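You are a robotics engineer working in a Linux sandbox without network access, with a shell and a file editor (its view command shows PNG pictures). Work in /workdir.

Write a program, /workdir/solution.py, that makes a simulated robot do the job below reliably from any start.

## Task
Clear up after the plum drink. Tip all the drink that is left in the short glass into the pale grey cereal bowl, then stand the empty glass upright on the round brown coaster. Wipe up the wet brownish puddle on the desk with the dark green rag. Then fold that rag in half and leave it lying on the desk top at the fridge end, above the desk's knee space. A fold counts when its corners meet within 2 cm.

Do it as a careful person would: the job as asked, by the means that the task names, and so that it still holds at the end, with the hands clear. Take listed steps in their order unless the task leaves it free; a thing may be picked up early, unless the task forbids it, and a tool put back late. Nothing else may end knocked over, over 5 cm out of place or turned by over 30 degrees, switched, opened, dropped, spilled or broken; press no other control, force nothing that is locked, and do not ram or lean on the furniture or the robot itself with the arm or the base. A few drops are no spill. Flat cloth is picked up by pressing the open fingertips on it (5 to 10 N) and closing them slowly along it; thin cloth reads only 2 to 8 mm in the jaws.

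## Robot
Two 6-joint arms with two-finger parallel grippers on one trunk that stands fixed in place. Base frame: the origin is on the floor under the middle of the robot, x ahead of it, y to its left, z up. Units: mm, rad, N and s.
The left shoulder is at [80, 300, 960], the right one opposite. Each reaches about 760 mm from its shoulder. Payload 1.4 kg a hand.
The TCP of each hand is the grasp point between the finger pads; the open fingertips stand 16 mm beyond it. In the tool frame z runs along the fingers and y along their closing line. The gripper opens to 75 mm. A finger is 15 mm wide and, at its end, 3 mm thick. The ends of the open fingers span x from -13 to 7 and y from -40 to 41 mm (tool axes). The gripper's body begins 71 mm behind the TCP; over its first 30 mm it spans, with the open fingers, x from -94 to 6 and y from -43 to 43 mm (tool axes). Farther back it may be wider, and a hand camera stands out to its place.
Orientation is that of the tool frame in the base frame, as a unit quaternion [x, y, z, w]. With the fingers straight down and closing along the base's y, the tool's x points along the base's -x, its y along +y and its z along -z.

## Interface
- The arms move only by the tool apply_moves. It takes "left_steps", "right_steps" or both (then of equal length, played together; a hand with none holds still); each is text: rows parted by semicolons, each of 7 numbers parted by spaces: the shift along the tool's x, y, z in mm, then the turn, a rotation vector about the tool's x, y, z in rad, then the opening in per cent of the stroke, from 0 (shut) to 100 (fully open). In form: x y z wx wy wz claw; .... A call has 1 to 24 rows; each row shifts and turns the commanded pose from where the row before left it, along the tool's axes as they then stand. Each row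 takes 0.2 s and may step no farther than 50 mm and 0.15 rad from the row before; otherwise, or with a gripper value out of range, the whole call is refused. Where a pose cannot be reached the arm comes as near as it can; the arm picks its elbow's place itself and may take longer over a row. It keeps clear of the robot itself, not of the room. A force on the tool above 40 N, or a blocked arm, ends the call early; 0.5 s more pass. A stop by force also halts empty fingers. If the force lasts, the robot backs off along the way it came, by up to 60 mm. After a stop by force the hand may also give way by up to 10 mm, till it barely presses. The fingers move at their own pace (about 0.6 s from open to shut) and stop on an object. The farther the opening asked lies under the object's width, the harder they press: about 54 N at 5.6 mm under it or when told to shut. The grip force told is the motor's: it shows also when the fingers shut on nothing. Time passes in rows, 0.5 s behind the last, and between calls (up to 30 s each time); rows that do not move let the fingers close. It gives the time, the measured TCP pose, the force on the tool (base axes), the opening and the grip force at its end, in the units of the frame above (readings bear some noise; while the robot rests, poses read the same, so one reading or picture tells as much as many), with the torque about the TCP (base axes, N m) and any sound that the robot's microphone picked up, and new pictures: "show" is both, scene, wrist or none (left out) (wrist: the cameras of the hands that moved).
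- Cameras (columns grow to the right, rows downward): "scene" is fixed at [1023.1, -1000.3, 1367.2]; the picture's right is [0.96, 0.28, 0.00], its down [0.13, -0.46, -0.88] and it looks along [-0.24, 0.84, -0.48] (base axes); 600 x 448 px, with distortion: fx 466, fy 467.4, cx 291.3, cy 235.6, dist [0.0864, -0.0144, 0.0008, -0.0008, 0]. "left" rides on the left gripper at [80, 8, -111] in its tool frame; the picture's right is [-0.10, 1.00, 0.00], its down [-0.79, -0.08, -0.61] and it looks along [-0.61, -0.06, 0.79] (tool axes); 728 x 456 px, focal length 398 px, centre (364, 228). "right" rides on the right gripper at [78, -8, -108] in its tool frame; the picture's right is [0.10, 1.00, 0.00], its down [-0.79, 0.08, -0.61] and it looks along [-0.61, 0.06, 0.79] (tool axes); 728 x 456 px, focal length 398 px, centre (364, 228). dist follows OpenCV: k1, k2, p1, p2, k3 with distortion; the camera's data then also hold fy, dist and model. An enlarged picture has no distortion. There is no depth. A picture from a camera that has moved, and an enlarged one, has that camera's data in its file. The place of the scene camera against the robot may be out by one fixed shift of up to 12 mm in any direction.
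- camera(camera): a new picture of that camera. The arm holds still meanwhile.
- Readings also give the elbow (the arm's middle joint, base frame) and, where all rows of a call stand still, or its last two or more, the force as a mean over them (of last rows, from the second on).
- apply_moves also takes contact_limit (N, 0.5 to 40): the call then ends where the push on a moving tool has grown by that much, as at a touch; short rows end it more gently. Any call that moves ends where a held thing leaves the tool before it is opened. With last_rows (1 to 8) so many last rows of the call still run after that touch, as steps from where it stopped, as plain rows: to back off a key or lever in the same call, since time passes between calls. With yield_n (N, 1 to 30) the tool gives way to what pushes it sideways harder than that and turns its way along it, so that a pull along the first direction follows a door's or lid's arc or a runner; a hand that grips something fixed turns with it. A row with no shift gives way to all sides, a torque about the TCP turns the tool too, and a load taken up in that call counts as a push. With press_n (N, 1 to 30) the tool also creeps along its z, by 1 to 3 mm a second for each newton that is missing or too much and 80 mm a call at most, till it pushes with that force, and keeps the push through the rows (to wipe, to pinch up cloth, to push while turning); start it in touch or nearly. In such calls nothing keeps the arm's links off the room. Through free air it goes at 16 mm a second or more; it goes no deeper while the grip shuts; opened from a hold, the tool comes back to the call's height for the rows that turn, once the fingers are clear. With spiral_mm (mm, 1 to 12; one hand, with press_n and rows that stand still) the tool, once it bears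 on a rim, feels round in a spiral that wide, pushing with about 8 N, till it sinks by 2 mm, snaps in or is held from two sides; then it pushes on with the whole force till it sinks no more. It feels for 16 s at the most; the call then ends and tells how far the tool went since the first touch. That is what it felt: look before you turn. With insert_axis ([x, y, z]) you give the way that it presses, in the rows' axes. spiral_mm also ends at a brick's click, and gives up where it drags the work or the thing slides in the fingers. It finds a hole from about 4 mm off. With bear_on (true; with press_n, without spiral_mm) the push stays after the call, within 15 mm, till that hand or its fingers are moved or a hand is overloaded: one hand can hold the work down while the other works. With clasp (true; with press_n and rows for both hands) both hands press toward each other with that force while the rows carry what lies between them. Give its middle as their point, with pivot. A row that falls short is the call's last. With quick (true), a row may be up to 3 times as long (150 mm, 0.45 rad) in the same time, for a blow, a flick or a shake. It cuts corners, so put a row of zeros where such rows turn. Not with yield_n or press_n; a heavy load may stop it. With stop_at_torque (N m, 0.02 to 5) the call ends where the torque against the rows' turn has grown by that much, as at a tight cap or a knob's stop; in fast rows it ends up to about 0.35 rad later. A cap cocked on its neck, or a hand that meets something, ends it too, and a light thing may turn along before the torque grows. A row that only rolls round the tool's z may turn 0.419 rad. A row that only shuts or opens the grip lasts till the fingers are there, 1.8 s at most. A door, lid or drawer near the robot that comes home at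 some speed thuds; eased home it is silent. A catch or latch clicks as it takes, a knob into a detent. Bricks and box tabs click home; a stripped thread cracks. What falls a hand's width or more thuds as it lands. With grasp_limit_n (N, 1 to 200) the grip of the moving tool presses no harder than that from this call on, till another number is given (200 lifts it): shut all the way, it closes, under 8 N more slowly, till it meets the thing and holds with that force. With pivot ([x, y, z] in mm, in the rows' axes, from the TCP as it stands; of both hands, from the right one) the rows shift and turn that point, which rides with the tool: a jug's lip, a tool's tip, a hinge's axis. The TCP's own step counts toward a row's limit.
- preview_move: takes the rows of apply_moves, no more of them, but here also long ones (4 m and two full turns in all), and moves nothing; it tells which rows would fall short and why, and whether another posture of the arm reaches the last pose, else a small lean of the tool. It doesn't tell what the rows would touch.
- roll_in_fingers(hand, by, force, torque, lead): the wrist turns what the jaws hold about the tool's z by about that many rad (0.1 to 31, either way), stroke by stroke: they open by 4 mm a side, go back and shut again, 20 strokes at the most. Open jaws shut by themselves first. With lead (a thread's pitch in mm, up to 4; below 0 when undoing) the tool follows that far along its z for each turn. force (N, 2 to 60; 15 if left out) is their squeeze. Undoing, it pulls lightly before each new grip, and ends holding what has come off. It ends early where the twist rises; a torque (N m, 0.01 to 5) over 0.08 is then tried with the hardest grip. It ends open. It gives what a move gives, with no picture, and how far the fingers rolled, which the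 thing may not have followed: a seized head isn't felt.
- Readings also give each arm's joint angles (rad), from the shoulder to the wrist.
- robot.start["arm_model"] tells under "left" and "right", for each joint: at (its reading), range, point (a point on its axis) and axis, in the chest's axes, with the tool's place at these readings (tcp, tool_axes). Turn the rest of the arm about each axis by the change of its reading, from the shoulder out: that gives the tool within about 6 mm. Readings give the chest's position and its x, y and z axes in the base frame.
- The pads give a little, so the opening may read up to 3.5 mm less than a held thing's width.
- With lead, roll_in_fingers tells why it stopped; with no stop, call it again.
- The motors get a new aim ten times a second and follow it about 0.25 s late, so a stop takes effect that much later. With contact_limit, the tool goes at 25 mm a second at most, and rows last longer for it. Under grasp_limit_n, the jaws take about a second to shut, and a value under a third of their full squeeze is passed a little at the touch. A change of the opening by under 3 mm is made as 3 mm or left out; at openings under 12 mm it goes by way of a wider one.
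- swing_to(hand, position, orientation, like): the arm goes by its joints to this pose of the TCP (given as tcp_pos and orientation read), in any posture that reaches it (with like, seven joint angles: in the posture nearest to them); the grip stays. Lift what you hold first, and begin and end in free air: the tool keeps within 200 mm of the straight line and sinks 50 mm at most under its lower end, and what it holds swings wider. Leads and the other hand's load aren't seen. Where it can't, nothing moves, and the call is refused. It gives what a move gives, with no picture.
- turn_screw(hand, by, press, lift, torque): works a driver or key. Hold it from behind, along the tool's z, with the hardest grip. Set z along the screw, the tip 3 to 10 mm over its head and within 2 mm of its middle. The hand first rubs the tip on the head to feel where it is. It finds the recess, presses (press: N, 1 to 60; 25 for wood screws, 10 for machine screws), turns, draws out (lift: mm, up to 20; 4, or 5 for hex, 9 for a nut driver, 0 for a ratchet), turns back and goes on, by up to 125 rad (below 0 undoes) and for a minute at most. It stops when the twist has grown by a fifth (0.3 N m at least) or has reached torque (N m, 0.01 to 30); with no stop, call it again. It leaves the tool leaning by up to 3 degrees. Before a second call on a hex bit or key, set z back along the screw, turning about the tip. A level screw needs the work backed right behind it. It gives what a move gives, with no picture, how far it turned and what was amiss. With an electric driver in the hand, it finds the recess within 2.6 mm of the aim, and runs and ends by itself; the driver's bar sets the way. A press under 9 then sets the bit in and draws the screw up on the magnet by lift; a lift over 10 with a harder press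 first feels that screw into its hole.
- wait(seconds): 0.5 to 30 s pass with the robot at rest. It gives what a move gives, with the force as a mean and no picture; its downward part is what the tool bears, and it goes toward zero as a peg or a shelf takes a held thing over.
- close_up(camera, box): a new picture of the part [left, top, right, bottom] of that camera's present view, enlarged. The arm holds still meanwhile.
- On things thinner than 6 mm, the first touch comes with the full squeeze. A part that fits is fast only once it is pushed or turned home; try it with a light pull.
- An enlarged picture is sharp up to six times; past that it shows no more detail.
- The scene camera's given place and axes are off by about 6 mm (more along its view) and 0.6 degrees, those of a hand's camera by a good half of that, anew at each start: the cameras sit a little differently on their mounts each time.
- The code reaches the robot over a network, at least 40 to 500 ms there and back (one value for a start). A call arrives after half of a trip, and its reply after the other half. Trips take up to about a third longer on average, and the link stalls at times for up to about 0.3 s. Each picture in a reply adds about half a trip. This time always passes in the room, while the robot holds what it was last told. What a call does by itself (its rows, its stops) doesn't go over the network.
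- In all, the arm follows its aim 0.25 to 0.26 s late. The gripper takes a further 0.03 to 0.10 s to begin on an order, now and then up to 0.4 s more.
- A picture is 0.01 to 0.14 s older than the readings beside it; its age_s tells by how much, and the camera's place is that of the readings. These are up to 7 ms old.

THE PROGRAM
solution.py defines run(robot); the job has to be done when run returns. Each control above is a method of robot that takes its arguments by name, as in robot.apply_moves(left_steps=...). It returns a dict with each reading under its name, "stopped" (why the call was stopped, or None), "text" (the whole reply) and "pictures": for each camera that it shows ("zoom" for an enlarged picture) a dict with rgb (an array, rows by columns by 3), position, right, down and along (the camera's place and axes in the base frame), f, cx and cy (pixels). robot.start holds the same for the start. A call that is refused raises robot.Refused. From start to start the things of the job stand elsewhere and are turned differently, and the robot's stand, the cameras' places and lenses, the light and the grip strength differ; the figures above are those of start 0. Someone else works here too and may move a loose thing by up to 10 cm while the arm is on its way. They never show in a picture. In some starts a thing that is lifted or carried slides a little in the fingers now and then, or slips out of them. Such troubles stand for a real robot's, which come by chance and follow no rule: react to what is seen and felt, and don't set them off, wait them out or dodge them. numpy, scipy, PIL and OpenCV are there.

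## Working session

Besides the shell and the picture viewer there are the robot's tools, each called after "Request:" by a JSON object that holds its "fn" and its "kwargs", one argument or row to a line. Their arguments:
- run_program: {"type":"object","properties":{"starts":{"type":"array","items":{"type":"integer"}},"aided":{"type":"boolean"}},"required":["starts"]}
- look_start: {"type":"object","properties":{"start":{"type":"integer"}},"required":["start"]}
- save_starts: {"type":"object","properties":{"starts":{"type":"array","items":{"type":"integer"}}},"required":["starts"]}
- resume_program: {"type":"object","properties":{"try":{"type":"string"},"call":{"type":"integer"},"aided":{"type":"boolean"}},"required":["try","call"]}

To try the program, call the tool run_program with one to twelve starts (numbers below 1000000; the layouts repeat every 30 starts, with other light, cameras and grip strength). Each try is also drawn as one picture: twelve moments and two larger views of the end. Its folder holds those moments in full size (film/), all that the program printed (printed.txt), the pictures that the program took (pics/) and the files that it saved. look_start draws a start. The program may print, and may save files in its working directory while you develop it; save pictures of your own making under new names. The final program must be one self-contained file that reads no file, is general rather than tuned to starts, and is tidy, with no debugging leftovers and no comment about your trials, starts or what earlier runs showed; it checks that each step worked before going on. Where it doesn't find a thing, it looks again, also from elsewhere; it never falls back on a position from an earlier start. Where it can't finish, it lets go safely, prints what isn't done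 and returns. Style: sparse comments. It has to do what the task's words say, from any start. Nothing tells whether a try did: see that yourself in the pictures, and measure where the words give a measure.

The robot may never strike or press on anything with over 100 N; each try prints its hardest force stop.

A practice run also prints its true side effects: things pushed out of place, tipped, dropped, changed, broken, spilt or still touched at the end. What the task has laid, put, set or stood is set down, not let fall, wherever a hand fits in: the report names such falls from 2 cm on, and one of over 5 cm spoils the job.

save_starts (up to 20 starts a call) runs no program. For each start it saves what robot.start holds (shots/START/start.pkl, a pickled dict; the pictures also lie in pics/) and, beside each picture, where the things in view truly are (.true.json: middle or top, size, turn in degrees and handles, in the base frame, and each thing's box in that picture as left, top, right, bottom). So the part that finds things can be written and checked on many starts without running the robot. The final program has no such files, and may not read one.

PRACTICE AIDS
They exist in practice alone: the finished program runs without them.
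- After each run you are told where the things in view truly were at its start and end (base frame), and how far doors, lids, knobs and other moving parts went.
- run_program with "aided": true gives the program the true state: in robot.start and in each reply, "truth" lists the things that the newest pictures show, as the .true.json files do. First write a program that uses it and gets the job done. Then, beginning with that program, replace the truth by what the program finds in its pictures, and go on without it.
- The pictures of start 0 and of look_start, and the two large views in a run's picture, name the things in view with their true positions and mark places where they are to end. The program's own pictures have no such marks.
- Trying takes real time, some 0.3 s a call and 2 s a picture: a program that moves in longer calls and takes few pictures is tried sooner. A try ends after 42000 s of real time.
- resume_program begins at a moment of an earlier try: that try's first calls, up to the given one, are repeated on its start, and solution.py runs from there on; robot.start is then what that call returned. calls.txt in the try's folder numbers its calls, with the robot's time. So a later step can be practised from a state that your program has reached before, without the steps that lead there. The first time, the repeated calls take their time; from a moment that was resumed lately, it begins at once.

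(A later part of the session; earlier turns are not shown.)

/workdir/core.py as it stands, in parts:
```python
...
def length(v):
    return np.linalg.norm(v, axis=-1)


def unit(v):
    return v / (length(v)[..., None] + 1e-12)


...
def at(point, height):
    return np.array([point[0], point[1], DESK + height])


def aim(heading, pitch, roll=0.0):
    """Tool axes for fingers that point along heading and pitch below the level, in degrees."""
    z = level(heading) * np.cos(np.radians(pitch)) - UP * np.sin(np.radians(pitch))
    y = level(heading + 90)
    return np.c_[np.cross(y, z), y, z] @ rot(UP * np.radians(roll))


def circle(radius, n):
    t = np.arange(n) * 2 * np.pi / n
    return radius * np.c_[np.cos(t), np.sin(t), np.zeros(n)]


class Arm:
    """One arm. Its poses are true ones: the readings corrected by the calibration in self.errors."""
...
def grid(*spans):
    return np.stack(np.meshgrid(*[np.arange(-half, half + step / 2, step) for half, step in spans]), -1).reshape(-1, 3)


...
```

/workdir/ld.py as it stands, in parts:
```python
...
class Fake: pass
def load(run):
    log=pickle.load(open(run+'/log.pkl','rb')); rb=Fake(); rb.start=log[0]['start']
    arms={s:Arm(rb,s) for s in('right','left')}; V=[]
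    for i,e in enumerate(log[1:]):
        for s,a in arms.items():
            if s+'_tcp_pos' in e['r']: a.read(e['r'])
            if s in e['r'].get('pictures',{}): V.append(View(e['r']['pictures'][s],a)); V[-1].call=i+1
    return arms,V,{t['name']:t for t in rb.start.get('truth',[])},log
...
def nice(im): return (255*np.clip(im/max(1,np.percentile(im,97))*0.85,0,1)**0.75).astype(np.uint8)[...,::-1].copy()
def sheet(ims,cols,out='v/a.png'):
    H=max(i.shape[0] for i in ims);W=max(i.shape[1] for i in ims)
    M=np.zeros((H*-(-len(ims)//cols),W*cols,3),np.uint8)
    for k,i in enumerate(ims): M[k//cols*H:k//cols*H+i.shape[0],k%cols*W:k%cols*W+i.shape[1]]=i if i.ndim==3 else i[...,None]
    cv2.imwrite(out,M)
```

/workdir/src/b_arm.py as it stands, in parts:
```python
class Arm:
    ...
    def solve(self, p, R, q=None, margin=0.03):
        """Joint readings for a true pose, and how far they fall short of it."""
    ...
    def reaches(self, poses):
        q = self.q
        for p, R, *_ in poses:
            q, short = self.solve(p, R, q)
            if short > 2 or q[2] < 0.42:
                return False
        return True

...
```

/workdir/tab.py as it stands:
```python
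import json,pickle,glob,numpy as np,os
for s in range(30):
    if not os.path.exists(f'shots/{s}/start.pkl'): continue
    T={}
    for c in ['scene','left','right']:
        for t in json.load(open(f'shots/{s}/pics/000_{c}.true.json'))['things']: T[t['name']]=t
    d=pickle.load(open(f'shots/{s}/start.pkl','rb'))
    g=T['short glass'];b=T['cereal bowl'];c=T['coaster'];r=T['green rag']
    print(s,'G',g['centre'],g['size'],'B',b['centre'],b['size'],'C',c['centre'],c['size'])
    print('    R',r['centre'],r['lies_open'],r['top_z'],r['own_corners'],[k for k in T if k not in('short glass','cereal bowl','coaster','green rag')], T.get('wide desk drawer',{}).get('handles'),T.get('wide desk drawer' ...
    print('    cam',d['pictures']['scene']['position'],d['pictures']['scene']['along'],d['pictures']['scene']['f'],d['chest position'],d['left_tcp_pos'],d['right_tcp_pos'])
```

```bash
cd /workdir; cat exp.py solution.py ld.py; python3 tab.py
```

```text
import pickle
from core import *
import core
np.set_printoptions(suppress=True,linewidth=200,precision=1)
def note(*a):
    with open('notes.txt','a') as f: print(*a,file=f)
class Spy:
    """records every reply"""
    def __init__(s,robot): s.r=robot; s.start=robot.start; s.Refused=robot.Refused; s.log=[dict(start=robot.start)]; s.last=robot.start
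    def __getattr__(s,n):
        def f(**kw):
            r=getattr(s.r,n)(**kw); s.log.append(dict(call=n,kw=kw,r=r))
            if 'time' in r: s.last=r
            if r.get('truth'): s.truth={t['name']:t for t in r['truth']}
            if r['stopped']: note('  STOP',len(s.log)-1,r['stopped'][:150])
            for k in r:
                if 'out of reach' in k: note('  REACH',len(s.log)-1,k[:6],r[k][:120])
            return r
        return f
    def save(s): pickle.dump(s.log,open('log.pkl','wb'))

import glob
def setup(robot,n=None):
    """arms with stored calibration"""
    for f in glob.glob('/workdir/cal/*.pkl'):
        c=pickle.load(open(f,'rb'))
        if (n is None and c['start']['left_tcp_pos']==robot.start['left_tcp_pos']) or f.endswith(f'/{n}.pkl'): break
    else: raise SystemExit('no cal')
    st=dict(robot.start); st.setdefault('arm_model',c['start']['arm_model'])
    robot=Spy(robot); robot.start=st; robot.log[0]['start']=st
    robot.truth={t['name']:t for t in (st.get('truth') or c['start']['truth'])}
    r,l=Arm(robot,'right'),Arm(robot,'left'); r.errors=c['errors']['right']; l.errors=c['errors']['left']
    robot.log[0]['errors']=c['errors']; robot.cal=c
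    return robot,r,l
def P(*a): return np.array(a,float)
def st(tag,a):
    p,R=a.pose; tips=p+np.array([[6,-a.opening/2,16],[6,a.opening/2,16]])@R.T
    note(tag,'call',len(a.robot.log)-1,'t',a.robot.last.get('time'),'p',p,'cmd-p',a.target[0]-p,'tipz',tips[:,2]-DESK,'F',a.force,'open',a.opening,'grip',a.robot.last.get(a.side+'_grasp_force'))
def rag(robot,tag=''):
    r=robot.camera(camera='scene'); t=robot.truth.get('green rag')
    if t: note('   RAG',tag,'call',len(robot.log)-1,np.array(t['own_corners']).astype(int).tolist(),'open',t['lies_open'],'top',t['top_z'],'outline',np.array(t['corners']).astype(int)[:,:2].tolist())
TIP=P(3,0,16)
def tipp(t,R): return t-R@TIP
def tip(a): p,R=a.pose; return p+R@TIP
def shut(a,frm,to,n=10,**k):
    return play({a:[(f"0 0 0 0 0 0 {c/STROKE*100:.2f}",a.sent,c) for c in np.linspace(frm,to,n+1)[1:]]},**k)
def watch(r,target,frm):
    """right camera looks at target from frm"""
    d=unit(target-frm); h=bearing(d); pit=np.degrees(np.arcsin(-d[2]))
    R=aim(h,pit+37.7-14); return frm-R@P(78,-8,-108),R
def ragpose(robot):
    robot.camera(camera='scene'); t=robot.truth['green rag']; O=np.array(t['corners']); O[:,2]=DESK
    c=O.mean(0); O=O[np.argsort([(bearing(o-c)+90)%360 for o in O])]   # back right, back left, front left, front right
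    return O
def slide_truth(robot,l,goal,th):
    for k in range(2):
        O=ragpose(robot); c=O.mean(0); now=bearing(O[0]+O[1]-O[2]-O[3]); note('ragpose',c,now)
        if length((c-goal)[:2])<8 and abs(now-th)<3: return O
        R=aim(-20+(now-th)/2,68); R2=aim(-20-(now-th)/2,68)
        l.follow([(tipp(at(c,50),R),R,75),(tipp(at(c,20),R),R)],rest=1); l.go(tipp(at(c,0),R),R,step=5)
        off=tip(l)-c; off[2]=0
        l.go(tipp(at(goal,0)+off,R2),R2,step=10,rest=1); st('slid',l)
        e=(goal+off-tip(l))*P(1,1,0); l.go(l.target[0]+e,R2,step=10,rest=1); st('slid',l)
        l.go(tipp(at(tip(l),20),R2),R2,step=10); l.go(tipp(at(goal,60),R2),R2)
    return ragpose(robot)

def both(l,r,pl,pr,step=10,rest=0): return play({l:l.rows(pl,step,.1),r:r.rows(pr,step,.1)},rest)
def zoom(robot,p,size=170): 
    s=robot.start['pictures']['scene'] if 'pictures' in robot.start and 'scene' in robot.start['pictures'] else robot.camera(camera='scene')['pictures']['scene']
    v=(p-s['position'])@np.c_[s['right'],s['down'],s['along']]; u=s['f']*v[:2]/v[2]+[s['cx'],s['cy']]; w=s['f']*size/v[2]
    robot.close_up(camera='scene',box=[int(u[0]-w),int(u[1]-.75*w),int(u[0]+w),int(u[1]+.75*w)])
import sys; sys.path.insert(0,'/workdir')
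from exp import *
def run(robot):
    robot,r,l=setup(robot)
    try: main(robot,r,l)
    finally: robot.save()
def main(robot,r,l):
    C=np.array(robot.truth['green rag']['own_corners'])
    key=tuple(robot.truth['short glass']['centre'][:2])
    # waypoints: along edge, across, height
    al,path={(720,-245):(90,[(0,20,50),(0,80,55),(0,160,50),(0,240,40),(0,300,20)]),
             (788,-341):(90,[(0,20,60),(0,70,115),(0,150,140),(0,230,115),(0,300,20)]),
             (806,-302):(15,[(30,30,45),(90,100,45),(100,180,45),(60,255,35),(0,300,20)]),
             (751,-376):(160,[(-30,30,45),(-90,100,45),(-100,180,45),(-60,255,35),(0,300,20)])}[key]
    op,inb,drop,depth=30,20,-1.5,1.5
    e=unit(C[2]-C[1])*P(1,1,0); n=np.cross(UP,e); inner=at(C[1]+al*e-n*inb,0); pit=62
    def pose(o,z,shift=0):
        R=rot(-e*drop/max(o,14))@aim(bearing(e),pit)
        return inner+UP*z+shift-R@P(6,-o/2,16),R,o
    l.follow([pose(op,90),pose(op,40)],rest=2); l.settle(*pose(op,20)[:2]); st('above',l)
    l.go(*pose(op,10-depth),step=4,rest=2); st('pressed',l)
    l.go(*pose(10,10-depth),step=2,rest=1)
    l.follow([pose(10,10-depth)[:2]+(0,)],rest=3); st('shut',l); rag(robot)
    def way(u,v,h):
        R=aim(bearing(e)-v*0.1,pit-v*0.04); return inner+e*u-n*v+UP*h-R@P(6,0,16),R
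    for k,w in enumerate(path+path[-2::-1]+[(0,0,12)]):
        l.go(*way(*w),step=12); st(str(w),l); rag(robot)
        if k in(1,2,4,6,7): zoom(robot,at(inner-n*130+e*(90-al),40),220)
    l.go(*pose(op,12),step=3); l.go(*pose(op,80)); rag(robot); zoom(robot,at(inner-n*130+e*(90-al),40),220)
import pickle,sys,time
from core import *
import core
np.set_printoptions(suppress=True,linewidth=200)
class Fake: pass
def load(run):
    log=pickle.load(open(run+'/log.pkl','rb')); rb=Fake(); rb.start=log[0]['start']
    arms={s:Arm(rb,s) for s in('right','left')}; V=[]
    for i,e in enumerate(log[1:]):
        for s,a in arms.items():
            if s+'_tcp_pos' in e['r']: a.read(e['r'])
            if s in e['r'].get('pictures',{}): V.append(View(e['r']['pictures'][s],a)); V[-1].call=i+1
    return arms,V,{t['name']:t for t in rb.start.get('truth',[])},log
def load2(run):
    log=pickle.load(open(run+'/log.pkl','rb')); rb=Fake(); rb.start=log[0]['start']
    arms={s:Arm(rb,s) for s in('right','left')}; V=[]
    for s,a in arms.items(): a.errors=log[0]['errors'][s]
    T={}
    for i,e in enumerate(log[1:]):
        T=dict(T,**{t['name']:t for t in e['r'].get('truth') or []})
        for s,a in arms.items():
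            if s+'_tcp_pos' in e['r']: a.read(e['r'])
            if s in e['r'].get('pictures',{}): V.append(View(e['r']['pictures'][s],a)); V[-1].call=i+1; V[-1].T=T
    return arms,V,log
def top(view,img,x0=420,x1=760,y0=-120,y1=340,z=0,s=1.5):
    """top view: up = +x, left = +y"""
    xs=np.arange(x1,x0,-1/s); ys=np.arange(y1,y0,-1/s)
    G=np.dstack([np.repeat(xs[:,None],len(ys),1),np.repeat(ys[None],len(xs),0),np.full((len(xs),len(ys)),DESK+z)])
    return sample(img,view.px(G))
def nice(im): return (255*np.clip(im/max(1,np.percentile(im,97))*0.85,0,1)**0.75).astype(np.uint8)[...,::-1].copy()
def sheet(ims,cols,out='v/a.png'):
    H=max(i.shape[0] for i in ims);W=max(i.shape[1] for i in ims)
    M=np.zeros((H*-(-len(ims)//cols),W*cols,3),np.uint8)
    for k,i in enumerate(ims): M[k//cols*H:k//cols*H+i.shape[0],k%cols*W:k%cols*W+i.shape[1]]=i if i.ndim==3 else i[...,None]
    cv2.imwrite(out,M)
0 G [819.0, -266.0, 816.0] [71.0, 71.0, 72.0] B [760.0, -90.0, 814.0] [150.0, 148.0, 68.0] C [566.0, -218.0, 783.0] [100.0, 100.0, 6.0]
    R [553.0, 209.0, 787.0] 0.53 793.0 [[446.0, 281.0, 783.0], [449.0, 266.0, 790.0], [626.0, 300.0, 790.0], [625.0, 303.0, 783.0]] ['wide desk drawer'] [[430.0, -76.0, 698.0]] [-1.0, 0.0, 0.0]
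    cam [ 1023.1 -1000.3  1367.2] [-0.2423  0.8411 -0.4835] 466.0 [0.0, -0.1, 960.0] [393.4, 301.1, 888.2] [397.2, -300.9, 884.3]
1 G [720.0, -245.0, 816.0] [71.0, 71.0, 72.0] B [753.0, -79.0, 814.0] [150.0, 148.0, 68.0] C [552.0, -328.0, 783.0] [100.0, 100.0, 6.0]
    R [553.0, 209.0, 787.0] 0.53 793.0 [[446.0, 281.0, 783.0], [449.0, 266.0, 790.0], [626.0, 300.0, 790.0], [625.0, 303.0, 783.0]] ['desk top fridge end', 'wide desk drawer'] [[430.0, -76.0, 698.0]] [-1.0, 0.0, 0.0]
    cam [  975.3 -1047.5  1266.1] [-0.1833  0.9116 -0.368 ] 500.7 [-0.1, 0.1, 960.0] [399.5, 297.3, 885.2] [397.4, -299.7, 884.4]
2 G [782.0, -198.0, 816.0] [71.0, 71.0, 72.0] B [728.0, -30.0, 814.0] [150.0, 148.0, 68.0] C [513.0, -217.0, 783.0] [100.0, 100.0, 6.0]
    R [553.0, 209.0, 787.0] 0.53 793.0 [[446.0, 281.0, 783.0], [449.0, 266.0, 790.0], [626.0, 300.0, 790.0], [625.0, 303.0, 783.0]] ['wide desk drawer'] [[430.0, -76.0, 698.0]] [-1.0, 0.0, 0.0]
    cam [  823.3 -1062.   1318.3] [-0.0087  0.919  -0.3941] 535.2 [0.0, -0.0, 960.2] [395.1, 300.7, 888.0] [394.6, -302.1, 884.7]
3 G [688.0, -297.0, 816.0] [71.0, 71.0, 72.0] B [770.0, -42.0, 814.0] [150.0, 148.0, 68.0] C [537.0, -182.0, 783.0] [100.0, 100.0, 6.0]
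    R [553.0, 209.0, 787.0] 0.53 793.0 [[446.0, 281.0, 783.0], [449.0, 266.0, 790.0], [626.0, 300.0, 790.0], [625.0, 303.0, 783.0]] ['desk top fridge end', 'wide desk drawer'] [[430.0, -76.0, 698.0]] [-1.0, 0.0, 0.0]
    cam [  834.7 -1067.8  1294.1] [-0.0161  0.9283 -0.3715] 537.7 [-0.1, -0.2, 959.9] [397.3, 297.6, 886.1] [394.0, -300.1, 885.1]
4 G [694.0, -235.0, 816.0] [71.0, 71.0, 72.0] B [726.0, -72.0, 814.0] [150.0, 148.0, 68.0] C [521.0, -291.0, 783.0] [100.0, 100.0, 6.0]
    R [553.0, 259.0, 787.0] 0.53 793.0 [[446.0, 331.0, 783.0], [449.0, 316.0, 790.0], [626.0, 350.0, 790.0], [625.0, 353.0, 783.0]] ['wide desk drawer'] [[430.0, -26.0, 698.0]] [-1.0, 0.0, 0.0]
    cam [ 572.1 -967.9 1426.7] [ 0.1951  0.8495 -0.4902] 536.5 [-0.1, -0.0, 960.1] [397.0, 301.1, 884.9] [394.0, -301.4, 884.4]
5 G [751.0, -376.0, 816.0] [71.0, 71.0, 72.0] B [723.0, -160.0, 814.0] [150.0, 148.0, 68.0] C [513.0, -287.0, 783.0] [100.0, 100.0, 6.0]
    R [553.0, 159.0, 787.0] 0.53 793.0 [[446.0, 231.0, 783.0], [449.0, 216.0, 790.0], [626.0, 250.0, 790.0], [625.0, 253.0, 783.0]] ['desk top fridge end', 'wide desk drawer'] [[430.0, -126.0, 698.0]] [-1.0, 0.0, 0.0]
    cam [  946.2 -1041.6  1426.1] [-0.1633  0.8286 -0.5355] 478.0 [-0.0, 0.1, 960.0] [399.7, 300.5, 885.2] [397.3, -299.8, 884.0]
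6 G [718.0, -252.0, 816.0] [71.0, 71.0, 72.0] B [765.0, -57.0, 814.0] [150.0, 148.0, 68.0] C [567.0, -263.0, 783.0] [100.0, 100.0, 6.0]
    R [553.0, 209.0, 787.0] 0.53 793.0 [[446.0, 281.0, 783.0], [449.0, 266.0, 790.0], [626.0, 300.0, 790.0], [625.0, 303.0, 783.0]] ['desk top fridge end', 'wide desk drawer'] [[430.0, -76.0, 698.0]] [-1.0, 0.0, 0.0]
    cam [  826.9 -1078.6  1257.1] [-0.0043  0.9432 -0.3321] 549.0 [-0.1, 0.0, 960.1] [398.3, 302.8, 885.2] [397.7, -300.1, 883.8]
7 G [641.0, -296.0, 816.0] [71.0, 71.0, 72.0] B [717.0, -120.0, 814.0] [150.0, 148.0, 68.0] C [491.0, -341.0, 783.0] [100.0, 100.0, 6.0]
    R [553.0, 159.0, 787.0] 0.53 793.0 [[446.0, 231.0, 783.0], [449.0, 216.0, 790.0], [626.0, 250.0, 790.0], [625.0, 253.0, 783.0]] ['desk top fridge end', 'wide desk drawer'] [[430.0, -126.0, 698.0]] [-1.0, 0.0, 0.0]
    cam [  991.5 -1458.2  1247.2] [-0.3017  0.9333 -0.1948] 615.1 [0.1, -0.0, 960.0] [397.9, 296.7, 885.9] [397.7, -297.5, 884.2]
8 G [806.0, -302.0, 816.0] [71.0, 71.0, 72.0] B [800.0, -113.0, 814.0] [150.0, 148.0, 68.0] C [560.0, -284.0, 783.0] [100.0, 100.0, 6.0]
    R [553.0, 209.0, 787.0] 0.53 793.0 [[446.0, 281.0, 783.0], [449.0, 266.0, 790.0], [626.0, 300.0, 790.0], [625.0, 303.0, 783.0]] ['wide desk drawer'] [[430.0, -76.0, 698.0]] [-1.0, 0.0, 0.0]
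    cam [  606.5 -1086.   1230.4] [ 0.1801  0.9444 -0.2752] 508.8 [-0.0, 0.0, 959.9] [398.0, 297.7, 885.3] [397.5, -299.8, 884.5]
9 G [691.0, -312.0, 816.0] [71.0, 71.0, 72.0] B [703.0, -137.0, 814.0] [150.0, 148.0, 68.0] C [501.0, -240.0, 783.0] [100.0, 100.0, 6.0]
    R [553.0, 259.0, 787.0] 0.53 793.0 [[446.0, 331.0, 783.0], [449.0, 316.0, 790.0], [626.0, 350.0, 790.0], [625.0, 353.0, 783.0]] ['desk top fridge end', 'wide desk drawer'] [[430.0, -26.0, 698.0]] [-1.0, 0.0, 0.0]
    cam [ 756.8 -993.  1387.6] [ 0.044   0.8842 -0.465 ] 569.3 [-0.2, 0.1, 960.1] [398.0, 303.1, 885.1] [398.8, -300.9, 884.1]
10 G [762.0, -409.0, 816.0] [71.0, 71.0, 72.0] B [659.0, -160.0, 814.0] [150.0, 148.0, 68.0] C [518.0, -395.0, 783.0] [100.0, 100.0, 6.0]
    R [553.0, 159.0, 787.0] 0.53 793.0 [[446.0, 231.0, 783.0], [449.0, 216.0, 790.0], [626.0, 250.0, 790.0], [625.0, 253.0, 783.0]] ['desk top fridge end', 'top desk drawer'] None None
    cam [  538.7 -1133.   1196.9] [ 0.245   0.9361 -0.2525] 501.9 [-0.1, 0.0, 960.0] [397.0, 298.1, 885.2] [301.8, -565.9, 887.7]
11 G [738.0, -303.0, 816.0] [71.0, 71.0, 72.0] B [684.0, -95.0, 814.0] [150.0, 148.0, 68.0] C [574.0, -360.0, 783.0] [100.0, 100.0, 6.0]
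    R [553.0, 209.0, 787.0] 0.53 793.0 [[446.0, 281.0, 783.0], [449.0, 266.0, 790.0], [626.0, 300.0, 790.0], [625.0, 303.0, 783.0]] ['desk top fridge end', 'wide desk drawer'] [[430.0, -76.0, 698.0]] [-1.0, 0.0, 0.0]
    cam [  643.1 -1099.7  1173.9] [ 0.1913  0.9544 -0.2294] 566.9 [0.1, 0.1, 960.0] [397.6, 302.0, 885.4] [393.5, -299.7, 884.3]
12 G [736.0, -314.0, 816.0] [71.0, 71.0, 72.0] B [751.0, -131.0, 814.0] [150.0, 148.0, 68.0] C [541.0, -356.0, 783.0] [100.0, 100.0, 6.0]
    R [553.0, 209.0, 787.0] 0.53 793.0 [[446.0, 281.0, 783.0], [449.0, 266.0, 790.0], [626.0, 300.0, 790.0], [625.0, 303.0, 783.0]] ['wide desk drawer'] [[430.0, -76.0, 698.0]] [-1.0, 0.0, 0.0]
    cam [  849.1 -1070.2  1277.7] [-0.0452  0.9319 -0.36  ] 538.2 [0.0, 0.1, 960.0] [397.2, 298.1, 885.3] [397.8, -302.7, 884.7]
13 G [732.0, -284.0, 816.0] [71.0, 71.0, 72.0] B [758.0, -107.0, 814.0] [150.0, 148.0, 68.0] C [579.0, -323.0, 783.0] [100.0, 100.0, 6.0]
    R [603.0, 209.0, 787.0] 0.53 793.0 [[496.0, 281.0, 783.0], [499.0, 266.0, 790.0], [676.0, 300.0, 790.0], [675.0, 303.0, 783.0]] ['desk top fridge end', 'wide desk drawer'] [[480.0, -76.0, 698.0]] [-1.0, 0.0, 0.0]
    cam [  715.4 -1054.4  1356.8] [ 0.1309  0.9017 -0.412 ] 557.8 [0.0, -0.1, 960.2] [397.2, 302.8, 885.1] [397.7, -302.1, 884.2]
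14 G [682.0, -360.0, 816.0] [71.0, 71.0, 72.0] B [776.0, -148.0, 814.0] [150.0, 148.0, 68.0] C [541.0, -362.0, 783.0] [100.0, 100.0, 6.0]
    R [553.0, 209.0, 787.0] 0.53 793.0 [[446.0, 281.0, 783.0], [449.0, 266.0, 790.0], [626.0, 300.0, 790.0], [625.0, 303.0, 783.0]] ['desk top fridge end', 'wide desk drawer'] [[430.0, -76.0, 698.0]] [-1.0, 0.0, 0.0]
    cam [  635.6 -1422.3  1341.1] [ 0.1231  0.9488 -0.291 ] 615.1 [-0.1, -0.2, 960.1] [397.0, 297.6, 885.0] [398.3, -301.3, 884.0]
15 G [686.0, -336.0, 816.0] [71.0, 71.0, 72.0] B [735.0, -93.0, 814.0] [150.0, 148.0, 68.0] C [533.0, -170.0, 783.0] [100.0, 100.0, 6.0]
    R [553.0, 209.0, 787.0] 0.53 793.0 [[446.0, 281.0, 783.0], [449.0, 266.0, 790.0], [626.0, 300.0, 790.0], [625.0, 303.0, 783.0]] ['desk top fridge end', 'wide desk drawer'] [[430.0, -76.0, 698.0]] [-1.0, 0.0, 0.0]
    cam [  820.  -1088.   1218.7] [-0.0362  0.9547 -0.2953] 542.7 [0.0, -0.0, 959.9] [397.1, 300.1, 885.6] [396.8, -302.8, 884.5]
16 G [726.0, -208.0, 816.0] [71.0, 71.0, 72.0] B [736.0, 3.0, 814.0] [150.0, 148.0, 68.0] C [510.0, -160.0, 783.0] [100.0, 100.0, 6.0]
    R [553.0, 259.0, 787.0] 0.53 793.0 [[446.0, 331.0, 783.0], [449.0, 316.0, 790.0], [626.0, 350.0, 790.0], [625.0, 353.0, 783.0]] ['desk top fridge end', 'wide desk drawer'] [[430.0, -26.0, 698.0]] [-1.0, 0.0, 0.0]
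    cam [ 987.2 -968.6 1348.6] [-0.2106  0.8643 -0.4568] 472.1 [0.1, -0.1, 960.0] [398.4, 301.6, 884.9] [396.2, -301.7, 884.2]
17 G [764.0, -281.0, 816.0] [71.0, 71.0, 72.0] B [709.0, -50.0, 814.0] [150.0, 148.0, 68.0] C [517.0, -245.0, 783.0] [100.0, 100.0, 6.0]
    R [553.0, 209.0, 787.0] 0.53 793.0 [[446.0, 281.0, 783.0], [449.0, 266.0, 790.0], [626.0, 300.0, 790.0], [625.0, 303.0, 783.0]] ['desk top fridge end', 'wide desk drawer'] [[430.0, -76.0, 698.0]] [-1.0, 0.0, 0.0]
    cam [  882.6 -1070.8  1255.9] [-0.0705  0.9378 -0.3399] 531.8 [-0.0, -0.0, 960.0] [397.0, 301.5, 885.1] [396.8, -300.6, 884.0]
18 G [652.0, -320.0, 816.0] [71.0, 71.0, 72.0] B [728.0, -65.0, 814.0] [150.0, 148.0, 68.0] C [518.0, -231.0, 783.0] [100.0, 100.0, 6.0]
    R [553.0, 209.0, 787.0] 0.53 793.0 [[446.0, 281.0, 783.0], [449.0, 266.0, 790.0], [626.0, 300.0, 790.0], [625.0, 303.0, 783.0]] ['desk top fridge end', 'wide desk drawer'] [[430.0, -76.0, 698.0]] [-1.0, 0.0, 0.0]
    cam [  906.6 -1413.5  1329.4] [-0.079   0.9523 -0.2947] 615.1 [-0.2, 0.0, 959.9] [397.7, 300.8, 885.5] [396.6, -303.3, 884.5]
19 G [746.0, -262.0, 816.0] [71.0, 71.0, 72.0] B [715.0, -52.0, 814.0] [150.0, 148.0, 68.0] C [569.0, -306.0, 783.0] [100.0, 100.0, 6.0]
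    R [553.0, 259.0, 787.0] 0.53 793.0 [[446.0, 331.0, 783.0], [449.0, 316.0, 790.0], [626.0, 350.0, 790.0], [625.0, 353.0, 783.0]] ['desk top fridge end', 'wide desk drawer'] [[430.0, -26.0, 698.0]] [-1.0, 0.0, 0.0]
    cam [  934.7 -1713.4  1560.5] [-0.0905  0.9284 -0.3603] 615.1 [-0.1, -0.1, 960.0] [397.7, 303.1, 885.4] [397.9, -301.8, 884.2]
20 G [742.0, -269.0, 816.0] [71.0, 71.0, 72.0] B [761.0, -111.0, 814.0] [150.0, 148.0, 68.0] C [531.0, -271.0, 783.0] [100.0, 100.0, 6.0]
    R [553.0, 159.0, 787.0] 0.53 793.0 [[446.0, 231.0, 783.0], [449.0, 216.0, 790.0], [626.0, 250.0, 790.0], [625.0, 253.0, 783.0]] ['desk top fridge end', 'wide desk drawer'] [[430.0, -126.0, 698.0]] [-1.0, 0.0, 0.0]
    cam [  905.6 -1125.5  1176.8] [-0.074   0.9629 -0.2595] 544.4 [-0.1, -0.1, 960.0] [399.3, 299.5, 885.3] [395.1, -302.6, 884.4]
21 G [663.0, -280.0, 816.0] [71.0, 71.0, 72.0] B [731.0, -104.0, 814.0] [150.0, 148.0, 68.0] C [503.0, -271.0, 783.0] [100.0, 100.0, 6.0]
    R [553.0, 209.0, 787.0] 0.53 793.0 [[446.0, 281.0, 783.0], [449.0, 266.0, 790.0], [626.0, 300.0, 790.0], [625.0, 303.0, 783.0]] ['desk top fridge end', 'wide desk drawer'] [[430.0, -76.0, 698.0]] [-1.0, 0.0, 0.0]
    cam [  727.9 -1413.6  1383.7] [ 0.0617  0.9435 -0.3257] 615.1 [-0.1, -0.0, 960.3] [397.9, 299.3, 884.9] [396.3, -300.7, 884.1]
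22 G [766.0, -271.0, 816.0] [71.0, 71.0, 72.0] B [752.0, -39.0, 814.0] [150.0, 148.0, 68.0] C [508.0, -191.0, 783.0] [100.0, 100.0, 6.0]
    R [553.0, 209.0, 787.0] 0.53 793.0 [[446.0, 281.0, 783.0], [449.0, 266.0, 790.0], [626.0, 300.0, 790.0], [625.0, 303.0, 783.0]] ['wide desk drawer'] [[430.0, -76.0, 698.0]] [-1.0, 0.0, 0.0]
    cam [  843.1 -1091.4  1187.6] [-0.0161  0.9653 -0.2606] 564.5 [-0.0, 0.1, 960.1] [397.4, 300.9, 885.6] [397.8, -299.8, 884.4]
23 G [702.0, -304.0, 816.0] [71.0, 71.0, 72.0] B [783.0, -132.0, 814.0] [150.0, 148.0, 68.0] C [522.0, -287.0, 783.0] [100.0, 100.0, 6.0]
    R [553.0, 209.0, 787.0] 0.53 793.0 [[446.0, 281.0, 783.0], [449.0, 266.0, 790.0], [626.0, 300.0, 790.0], [625.0, 303.0, 783.0]] ['desk top fridge end', 'wide desk drawer'] [[430.0, -76.0, 698.0]] [-1.0, 0.0, 0.0]
    cam [  670.6 -1101.4  1173.3] [ 0.1624  0.9623 -0.2184] 566.7 [0.1, -0.2, 960.1] [398.1, 304.0, 885.4] [397.3, -300.5, 884.4]
24 G [690.0, -252.0, 816.0] [71.0, 71.0, 72.0] B [753.0, -81.0, 814.0] [150.0, 148.0, 68.0] C [568.0, -327.0, 783.0] [100.0, 100.0, 6.0]
    R [553.0, 209.0, 787.0] 0.53 793.0 [[446.0, 281.0, 783.0], [449.0, 266.0, 790.0], [626.0, 300.0, 790.0], [625.0, 303.0, 783.0]] ['desk top fridge end', 'wide desk drawer'] [[430.0, -76.0, 698.0]] [-1.0, 0.0, 0.0]
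    cam [  755.  -1091.9  1224. ] [ 0.0923  0.9546 -0.2831] 585.7 [-0.1, -0.0, 959.9] [397.5, 297.8, 885.0] [397.4, -300.6, 883.0]
25 G [788.0, -341.0, 816.0] [71.0, 71.0, 72.0] B [682.0, -147.0, 814.0] [150.0, 148.0, 68.0] C [549.0, -369.0, 783.0] [100.0, 100.0, 6.0]
    R [553.0, 209.0, 787.0] 0.53 793.0 [[446.0, 281.0, 783.0], [449.0, 266.0, 790.0], [626.0, 300.0, 790.0], [625.0, 303.0, 783.0]] ['desk top fridge end', 'wide desk drawer'] [[430.0, -76.0, 698.0]] [-1.0, 0.0, 0.0]
    cam [  813.2 -1092.2  1199.1] [ 0.0031  0.9635 -0.2678] 563.7 [-0.1, -0.0, 960.0] [398.1, 303.6, 884.5] [395.9, -302.3, 884.2]
26 G [768.0, -245.0, 816.0] [71.0, 71.0, 72.0] B [751.0, -53.0, 814.0] [150.0, 148.0, 68.0] C [569.0, -238.0, 783.0] [100.0, 100.0, 6.0]
    R [553.0, 209.0, 787.0] 0.53 793.0 [[446.0, 281.0, 783.0], [449.0, 266.0, 790.0], [626.0, 300.0, 790.0], [625.0, 303.0, 783.0]] ['desk top fridge end', 'wide desk drawer'] [[430.0, -76.0, 698.0]] [-1.0, 0.0, 0.0]
    cam [ 1015.3 -1003.5  1365.7] [-0.2348  0.8461 -0.4785] 464.3 [0.1, 0.1, 959.9] [393.8, 299.1, 889.0] [394.0, -301.0, 884.2]
27 G [800.0, -295.0, 816.0] [71.0, 71.0, 72.0] B [759.0, -110.0, 814.0] [150.0, 148.0, 68.0] C [550.0, -333.0, 783.0] [100.0, 100.0, 6.0]
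    R [553.0, 209.0, 787.0] 0.53 793.0 [[446.0, 281.0, 783.0], [449.0, 266.0, 790.0], [626.0, 300.0, 790.0], [625.0, 303.0, 783.0]] ['desk top fridge end', 'wide desk drawer'] [[430.0, -76.0, 698.0]] [-1.0, 0.0, 0.0]
    cam [  28.1 -822.3 1246.6] [ 0.6686  0.6792 -0.3027] 520.2 [0.1, 0.2, 960.1] [397.6, 303.0, 884.9] [396.9, -302.5, 883.7]
28 G [671.0, -363.0, 816.0] [71.0, 71.0, 72.0] B [737.0, -115.0, 814.0] [150.0, 148.0, 68.0] C [548.0, -289.0, 783.0] [100.0, 100.0, 6.0]
    R [553.0, 209.0, 787.0] 0.53 793.0 [[446.0, 281.0, 783.0], [449.0, 266.0, 790.0], [626.0, 300.0, 790.0], [625.0, 303.0, 783.0]] ['desk top fridge end', 'wide desk drawer'] [[430.0, -76.0, 698.0]] [-1.0, 0.0, 0.0]
    cam [  792.7 -1067.4  1309. ] [-0.0256  0.9208 -0.3892] 537.5 [-0.2, 0.1, 959.9] [398.4, 303.0, 885.5] [398.4, -299.6, 884.3]
29 G [666.0, -328.0, 816.0] [71.0, 71.0, 72.0] B [707.0, -81.0, 814.0] [150.0, 148.0, 68.0] C [535.0, -185.0, 783.0] [100.0, 100.0, 6.0]
    R [553.0, 209.0, 787.0] 0.53 793.0 [[446.0, 281.0, 783.0], [449.0, 266.0, 790.0], [626.0, 300.0, 790.0], [625.0, 303.0, 783.0]] ['desk top fridge end', 'wide desk drawer'] [[430.0, -76.0, 698.0]] [-1.0, 0.0, 0.0]
    cam [  867.3 -1357.4  1522.5] [-0.0585  0.8945 -0.4433] 615.1 [-0.0, -0.1, 959.8] [397.2, 298.4, 885.4] [397.8, -303.1, 884.8]
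```

View /workdir/start0/pics/000_scene.png

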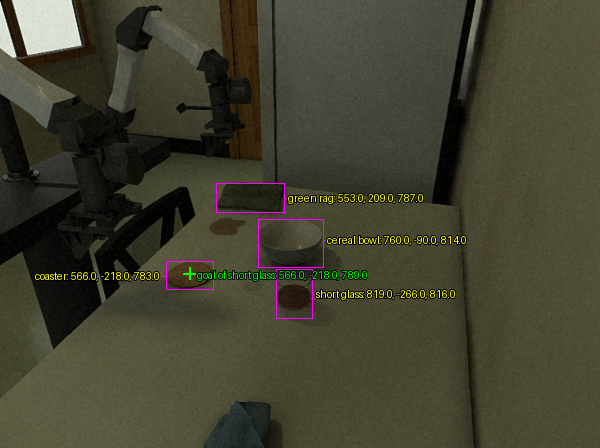

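```bash
cd /workdir; ls shots/1/pics; cat shots/1/pics/000_scene.true.json | head -c 6000; ls runs/014*; cat runs/014_start38/printed.txt | head -30
```

```text
000_left.json
000_left.png
000_left.true.json
000_right.json
000_right.png
000_right.true.json
000_scene.json
000_scene.png
000_scene.true.json
{"time_s": 0.0, "things": [{"name": "short glass", "centre": [720.0, -245.0, 816.0], "size": [71.0, 71.0, 72.0], "yaw": -60.0, "tilt": 0, "foot_top_z": [780.0, 852.0], "box": [221, 264, 261, 314]}, {"name": "cereal bowl", "centre": [753.0, -79.0, 814.0], "size": [150.0, 148.0, 68.0], "yaw": 91.0, "tilt": 0, "foot_top_z": [780.0, 848.0], "box": [242, 229, 312, 277]}, {"name": "coaster", "centre": [552.0, -328.0, 783.0], "size": [100.0, 100.0, 6.0], "yaw": -77.0, "tilt": 0, "foot_top_z": [780.0, 786.0], "box": [109, 304, 168, 336]}, {"name": "green rag", "centre": [553.0, 209.0, 787.0], "corners": [[658.0, 140.0, 784.0], [625.0, 303.0, 783.0], [446.0, 281.0, 783.0], [481.0, 112.0, 791.0]], "top_z": 793.0, "own_corners": [[446.0, 281.0, 783.0], [449.0, 266.0, 790.0], [626.0, 300.0, 790.0], [625.0, 303.0, 783.0]], "lies_open": 0.53, "box": [193, 206, 264, 231]}, {"name": "desk top fridge end", "top": [790.0, -90.0, 780.0], "size": [740.0, 660.0], "yaw": -90.0}, {"name": "wide desk drawer", "centre": [652.0, -76.0, 670.0], "handles": [[430.0, -76.0, 698.0]], "moves": "slides", "axis": [-1.0, 0.0, 0.0], "now": 0.0, "shut_open": [0.0, 340.0]}]}runs/014_start1:
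calls.txt
film
film.png
log.pkl
notes.txt
pics
printed.txt
solution.py

runs/014_start25:
calls.txt
film
film.png
log.pkl
notes.txt
pics
printed.txt
solution.py

runs/014_start38:
calls.txt
film
film.png
log.pkl
notes.txt
pics
printed.txt
solution.py

runs/014_start5:
calls.txt
film
film.png
log.pkl
notes.txt
pics
printed.txt
solution.py
```

```bash
cd /workdir; cat > t18.py <<'E'
from ld import *
ims=[]
for n in (0,2,8,27,14,29):
    s=pickle.load(open(f'shots/{n}/start.pkl','rb'))['pictures']['scene']
    A=np.c_[s['right'],s['down'],s['along']]
    v=(np.array([380,-80,850.])-s['position'])@A; u=s['f']*v[:2]/v[2]+[s['cx'],s['cy']]
    x0,y0=int(max(0,u[0]-90)),int(max(0,u[1]-70))
    im=nice(s['rgb'].astype(np.float32))[y0:y0+150,x0:x0+180]
    im=cv2.resize(im,None,fx=3,fy=3,interpolation=cv2.INTER_CUBIC); cv2.putText(im,f'{n} {x0},{y0}',(5,20),0,.6,(0,255,255),1)
    ims.append(im); print(n,x0,y0,s['position'],[k for k in s if k!='rgb'])
sheet(ims,3)
E
python3 t18.py; python3 -c "
import pickle
s=pickle.load(open('shots/0/start.pkl','rb'));print(s['arm_model']['right'])"
```

```text
0 57 141 [ 1023.1 -1000.3  1367.2] ['position', 'right', 'down', 'along', 'f', 'cx', 'cy', 'fy', 'dist', 'model', 'age_s']
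2 0 186 [  823.3 -1062.   1318.3] ['position', 'right', 'down', 'along', 'f', 'cx', 'cy', 'fy', 'dist', 'model', 'age_s']
8 0 218 [  606.5 -1086.   1230.4] ['position', 'right', 'down', 'along', 'f', 'cx', 'cy', 'fy', 'dist', 'model', 'age_s']
27 37 252 [  28.1 -822.3 1246.6] ['position', 'right', 'down', 'along', 'f', 'cx', 'cy', 'fy', 'dist', 'model', 'age_s']
14 12 206 [  635.6 -1422.3  1341.1] ['position', 'right', 'down', 'along', 'f', 'cx', 'cy', 'fy', 'dist', 'model', 'age_s']
29 32 175 [  867.3 -1357.4  1522.5] ['position', 'right', 'down', 'along', 'f', 'cx', 'cy', 'fy', 'dist', 'model', 'age_s']
{'at': [-0.00401, 0.46792, 0.0, 1.62822, 1.0451, 1.56661, -0.00506], 'range': [[-2.58309, 3.01942], [-1.53589, 2.05949], [0.0, 0.0], [0.03491, 3.05433], [-1.53589, 1.53589], [0.03491, 3.10669], [-2.05949, 2.05949]], 'point': [[60.0, -300.0, -40.9], [80.0, -300.1, 0.0], [80.0, -300.1, 0.0], [199.1, -300.5, 235.6], [441.1, -301.5, 164.6], [480.7, -301.7, 90.6], [441.2, -301.4, 55.3]], 'axis': [[0.0, 0.0, 1.0], [0.004, 1.0, 0.0], [0.0, 0.0, 0.0], [0.004, 1.0, 0.0], [0.004, 1.0, 0.0], [-1.0, 0.004, -0.0003], [0.0003, 0.0042, -1.0]], 'slides': [False, False, False, False, False, False, False], 'tcp': [397.2, -300.9, -75.7], 'tool_axes': [[-1.0, -0.001, -0.0003], [-0.001, 1.0, 0.0042], [0.0003, 0.0042, -1.0]]}
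```

View /workdir/v/a.png

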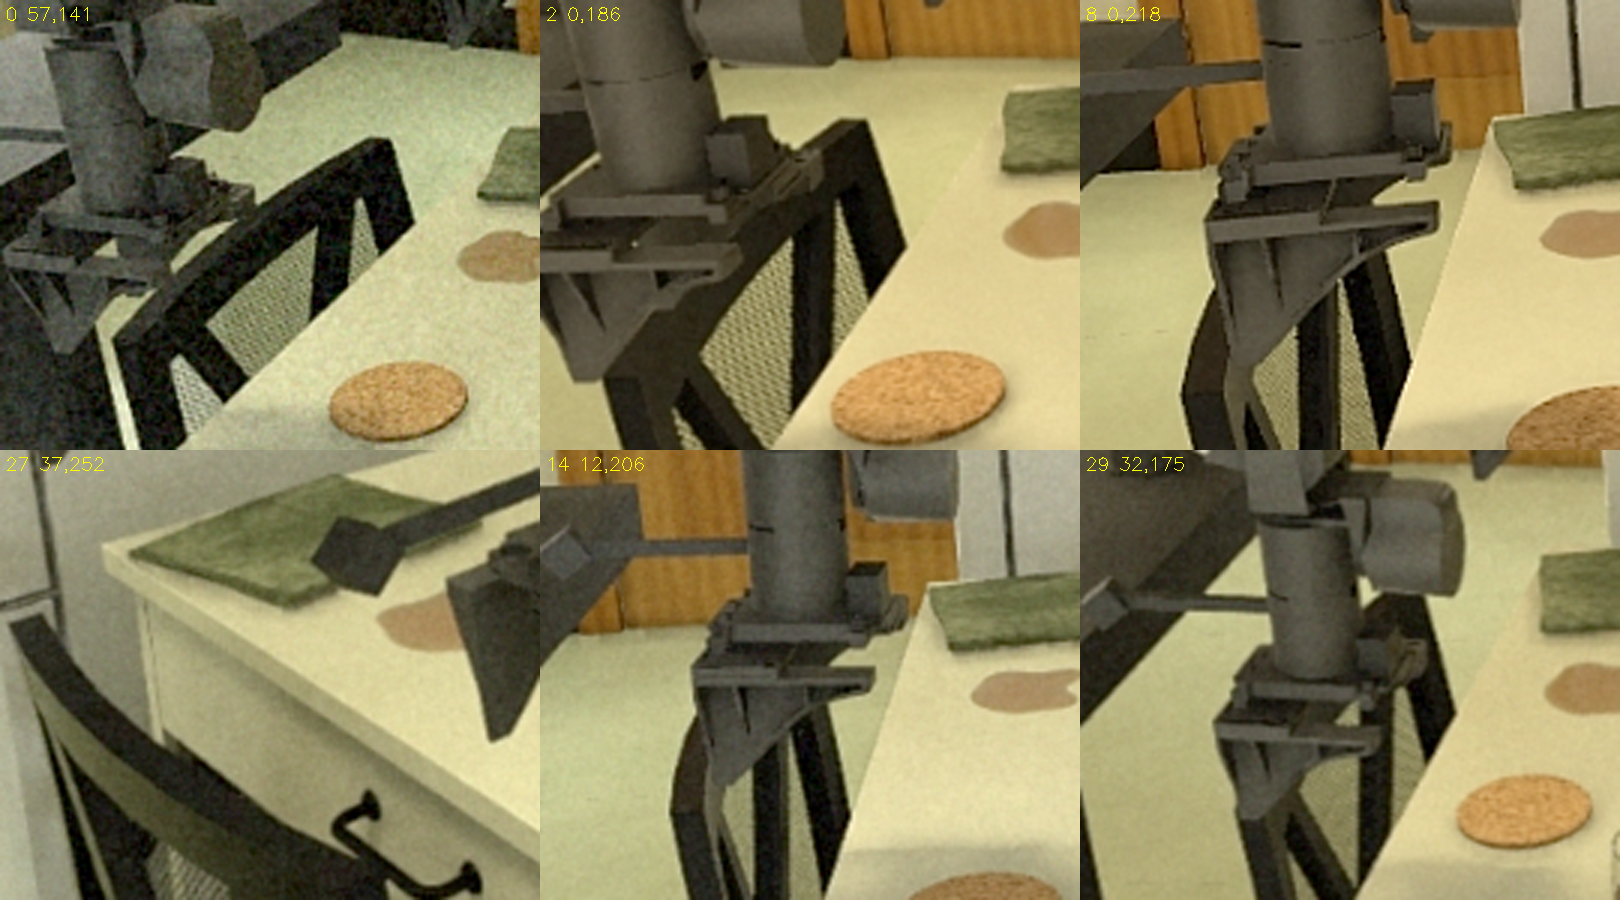

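```bash
cd /workdir; cat > t18b.py <<'E'
from ld import *
def tri(obs):
    A=np.zeros((3,3));b=np.zeros(3);L=[]
    for n,(x0,y0),(u,v) in obs:
        s=pickle.load(open(f'shots/{n}/start.pkl','rb'))['pictures']['scene']
        K=np.array([[s['f'],0,s['cx']],[0,s['fy'],s['cy']],[0,0,1]])
        p=cv2.undistortPoints(np.array([[[x0+u/3,y0+v/3]]]),K,np.array(s['dist'],float))[0,0]
        d=unit(np.c_[s['right'],s['down'],s['along']]@np.r_[p,1]); M=np.eye(3)-np.outer(d,d); A+=M;b+=M@s['position'];L.append((M,np.array(s['position'])))
    x=np.linalg.solve(A,b); print(x.round(),[round(length(M@(x-o))) for M,o in L])
tri([(0,(57,141),(388,140)),(2,(0,186),(324,121)),(27,(37,252),(46,168)),(29,(32,175),(340,140))])
tri([(0,(57,141),(130,343)),(2,(0,186),(92,375)),(8,(0,218),(133,400)),(14,(12,206),(162,365)),(29,(32,175),(178,365))])
E
python3 t18b.py
```

```text
[357. 172. 804.] [5, 7, 3, 10]
[ 340. -214.  795.] [6, 10, 2, 9, 10]
```

```bash
cd /workdir; cat > t19.py <<'E'
from ld import *
from scipy.spatial import cKDTree
def cloud(side,op=30):
    pts=[]
    for t in np.linspace(0,1,12):
        z=16-87*t; x0=-13-(81*t*t); w=op/2+3+25*t
        for x in np.linspace(x0,6,8):
            for y in (-w,0,w): pts.append((x,y,z))
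    for x in np.linspace(-94,6,14):
        for y in np.linspace(-43,43,12):
            for z in (-71,-86,-101): pts.append((x,y,z))
    for z in np.linspace(-101,-200,10):
        for c in circle(32,12): pts.append((c[0]-44,c[1],z))
    for t in np.linspace(0,1,8): pts.append((-20+100*t,0,-135+24*t))
    for c in grid((15,15),(15,15),(15,15)): pts.append(c+(80,8*side,-115))
    for c in grid((30,15),(30,15),(30,15)): pts.append(c+(-90,0,-166))
    return np.array(pts)
L,R_=cloud(1),cloud(-1)
for pl,pr in((65,50),(58,58),(50,65),(50,50),(50,55)):
    print('pitch left',pl,'right',pr)
    for hl in(-20,-30,-45,-60,-75,-90):
        row=[]
        for hr in(0,15,30,45,60,75,90):
            a=(L-(3,0,16))@aim(hl,pl).T+(145,0,0); b=(R_-(3,0,16))@aim(hr,pr).T
            row.append(int(cKDTree(a).query(b)[0].min()))
        print(hl,row)
E
python3 t19.py
```

```text
pitch left 65 right 50
-20 [7, 11, 20, 30, 33, 32, 24]
-30 [27, 33, 40, 42, 37, 37, 35]
-45 [56, 63, 57, 48, 40, 36, 36]
-60 [67, 70, 65, 55, 48, 45, 43]
-75 [75, 78, 68, 59, 54, 52, 53]
-90 [83, 73, 64, 59, 55, 55, 59]
pitch left 58 right 58
-20 [6, 4, 11, 17, 15, 12, 16]
-30 [22, 24, 30, 23, 22, 20, 24]
-45 [41, 44, 39, 31, 26, 26, 28]
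-60 [48, 52, 46, 38, 34, 35, 37]
-75 [57, 60, 51, 44, 41, 44, 50]
-90 [65, 56, 49, 46, 47, 51, 59]
pitch left 50 right 65
-20 [3, 4, 4, 3, 3, 0, 4]
-30 [4, 6, 5, 4, 6, 6, 2]
-45 [16, 15, 21, 15, 15, 15, 20]
-60 [31, 35, 31, 22, 21, 26, 33]
-75 [40, 45, 36, 31, 30, 36, 47]
-90 [50, 43, 36, 36, 39, 47, 59]
pitch left 50 right 50
-20 [11, 16, 23, 28, 21, 14, 11]
-30 [35, 40, 44, 35, 26, 21, 18]
-45 [50, 57, 55, 45, 39, 33, 29]
-60 [62, 69, 64, 53, 46, 42, 42]
-75 [74, 78, 68, 59, 53, 50, 51]
-90 [83, 75, 65, 58, 56, 55, 59]
pitch left 50 right 55
-20 [8, 12, 18, 17, 9, 4, 7]
-30 [20, 27, 31, 26, 19, 17, 14]
-45 [41, 47, 44, 35, 30, 27, 25]
-60 [52, 58, 53, 43, 37, 37, 39]
-75 [63, 67, 57, 50, 45, 45, 50]
-90 [72, 64, 55, 50, 50, 53, 59]
```

```bash
cd /workdir; cat > t20.py <<'E'
from ld import *
rb=Fake(); rb.start=pickle.load(open('shots/0/start.pkl','rb'))
r,l=Arm(rb,'right'),Arm(rb,'left')
def ok(a,t,h,p):
    R=aim(h,p); return a.reaches([(t-R@(3,0,16),R)])
print('right: max y at x=480'); 
for p in(40,45,50,55,60,70):
    print(p,[max([y for y in range(0,340,10) if ok(r,at((480,y),10),h,p)],default=None) for h in(0,15,30,45,60,75,90)])
print('left: min y at x=630'); 
for p in(40,45,50,55,60,70):
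    print(p,[min([y for y in range(-200,340,10) if ok(l,at((630,y),10),h,p)],default=None) for h in(0,-15,-30,-45,-60,-75,-90)])
print('left: max y at x=630'); 
for p in(40,45,50,55,60,70):
    print(p,[max([y for y in range(-200,340,10) if ok(l,at((630,y),10),h,p)],default=None) for h in(0,-15,-30,-45,-60,-75,-90)])
E
python3 t20.py
```

```text
right: max y at x=480
40 [180, 210, 240, 250, 250, 240, 200]
45 [160, 190, 220, 230, 230, 210, 180]
50 [140, 170, 190, 200, 200, 190, 160]
55 [130, 150, 170, 180, 170, 160, 130]
60 [110, 130, 140, 150, 140, 130, 110]
70 [60, 70, 80, 80, 80, 70, 60]
left: min y at x=630
40 [-50, -80, -100, -100, -70, 10, None]
45 [-30, -50, -70, -60, -30, 70, None]
50 [0, -20, -30, -20, 20, None, None]
55 [40, 20, 20, 30, 80, None, None]
60 [90, 70, 70, 90, 160, None, None]
70 [290, None, None, None, None, None, None]
left: max y at x=630
40 [330, 330, 330, 330, 330, 250, None]
45 [330, 330, 330, 330, 330, 230, None]
50 [330, 330, 330, 330, 330, None, None]
55 [330, 330, 330, 330, 330, None, None]
60 [330, 330, 330, 330, 290, None, None]
70 [310, None, None, None, None, None, None]
```

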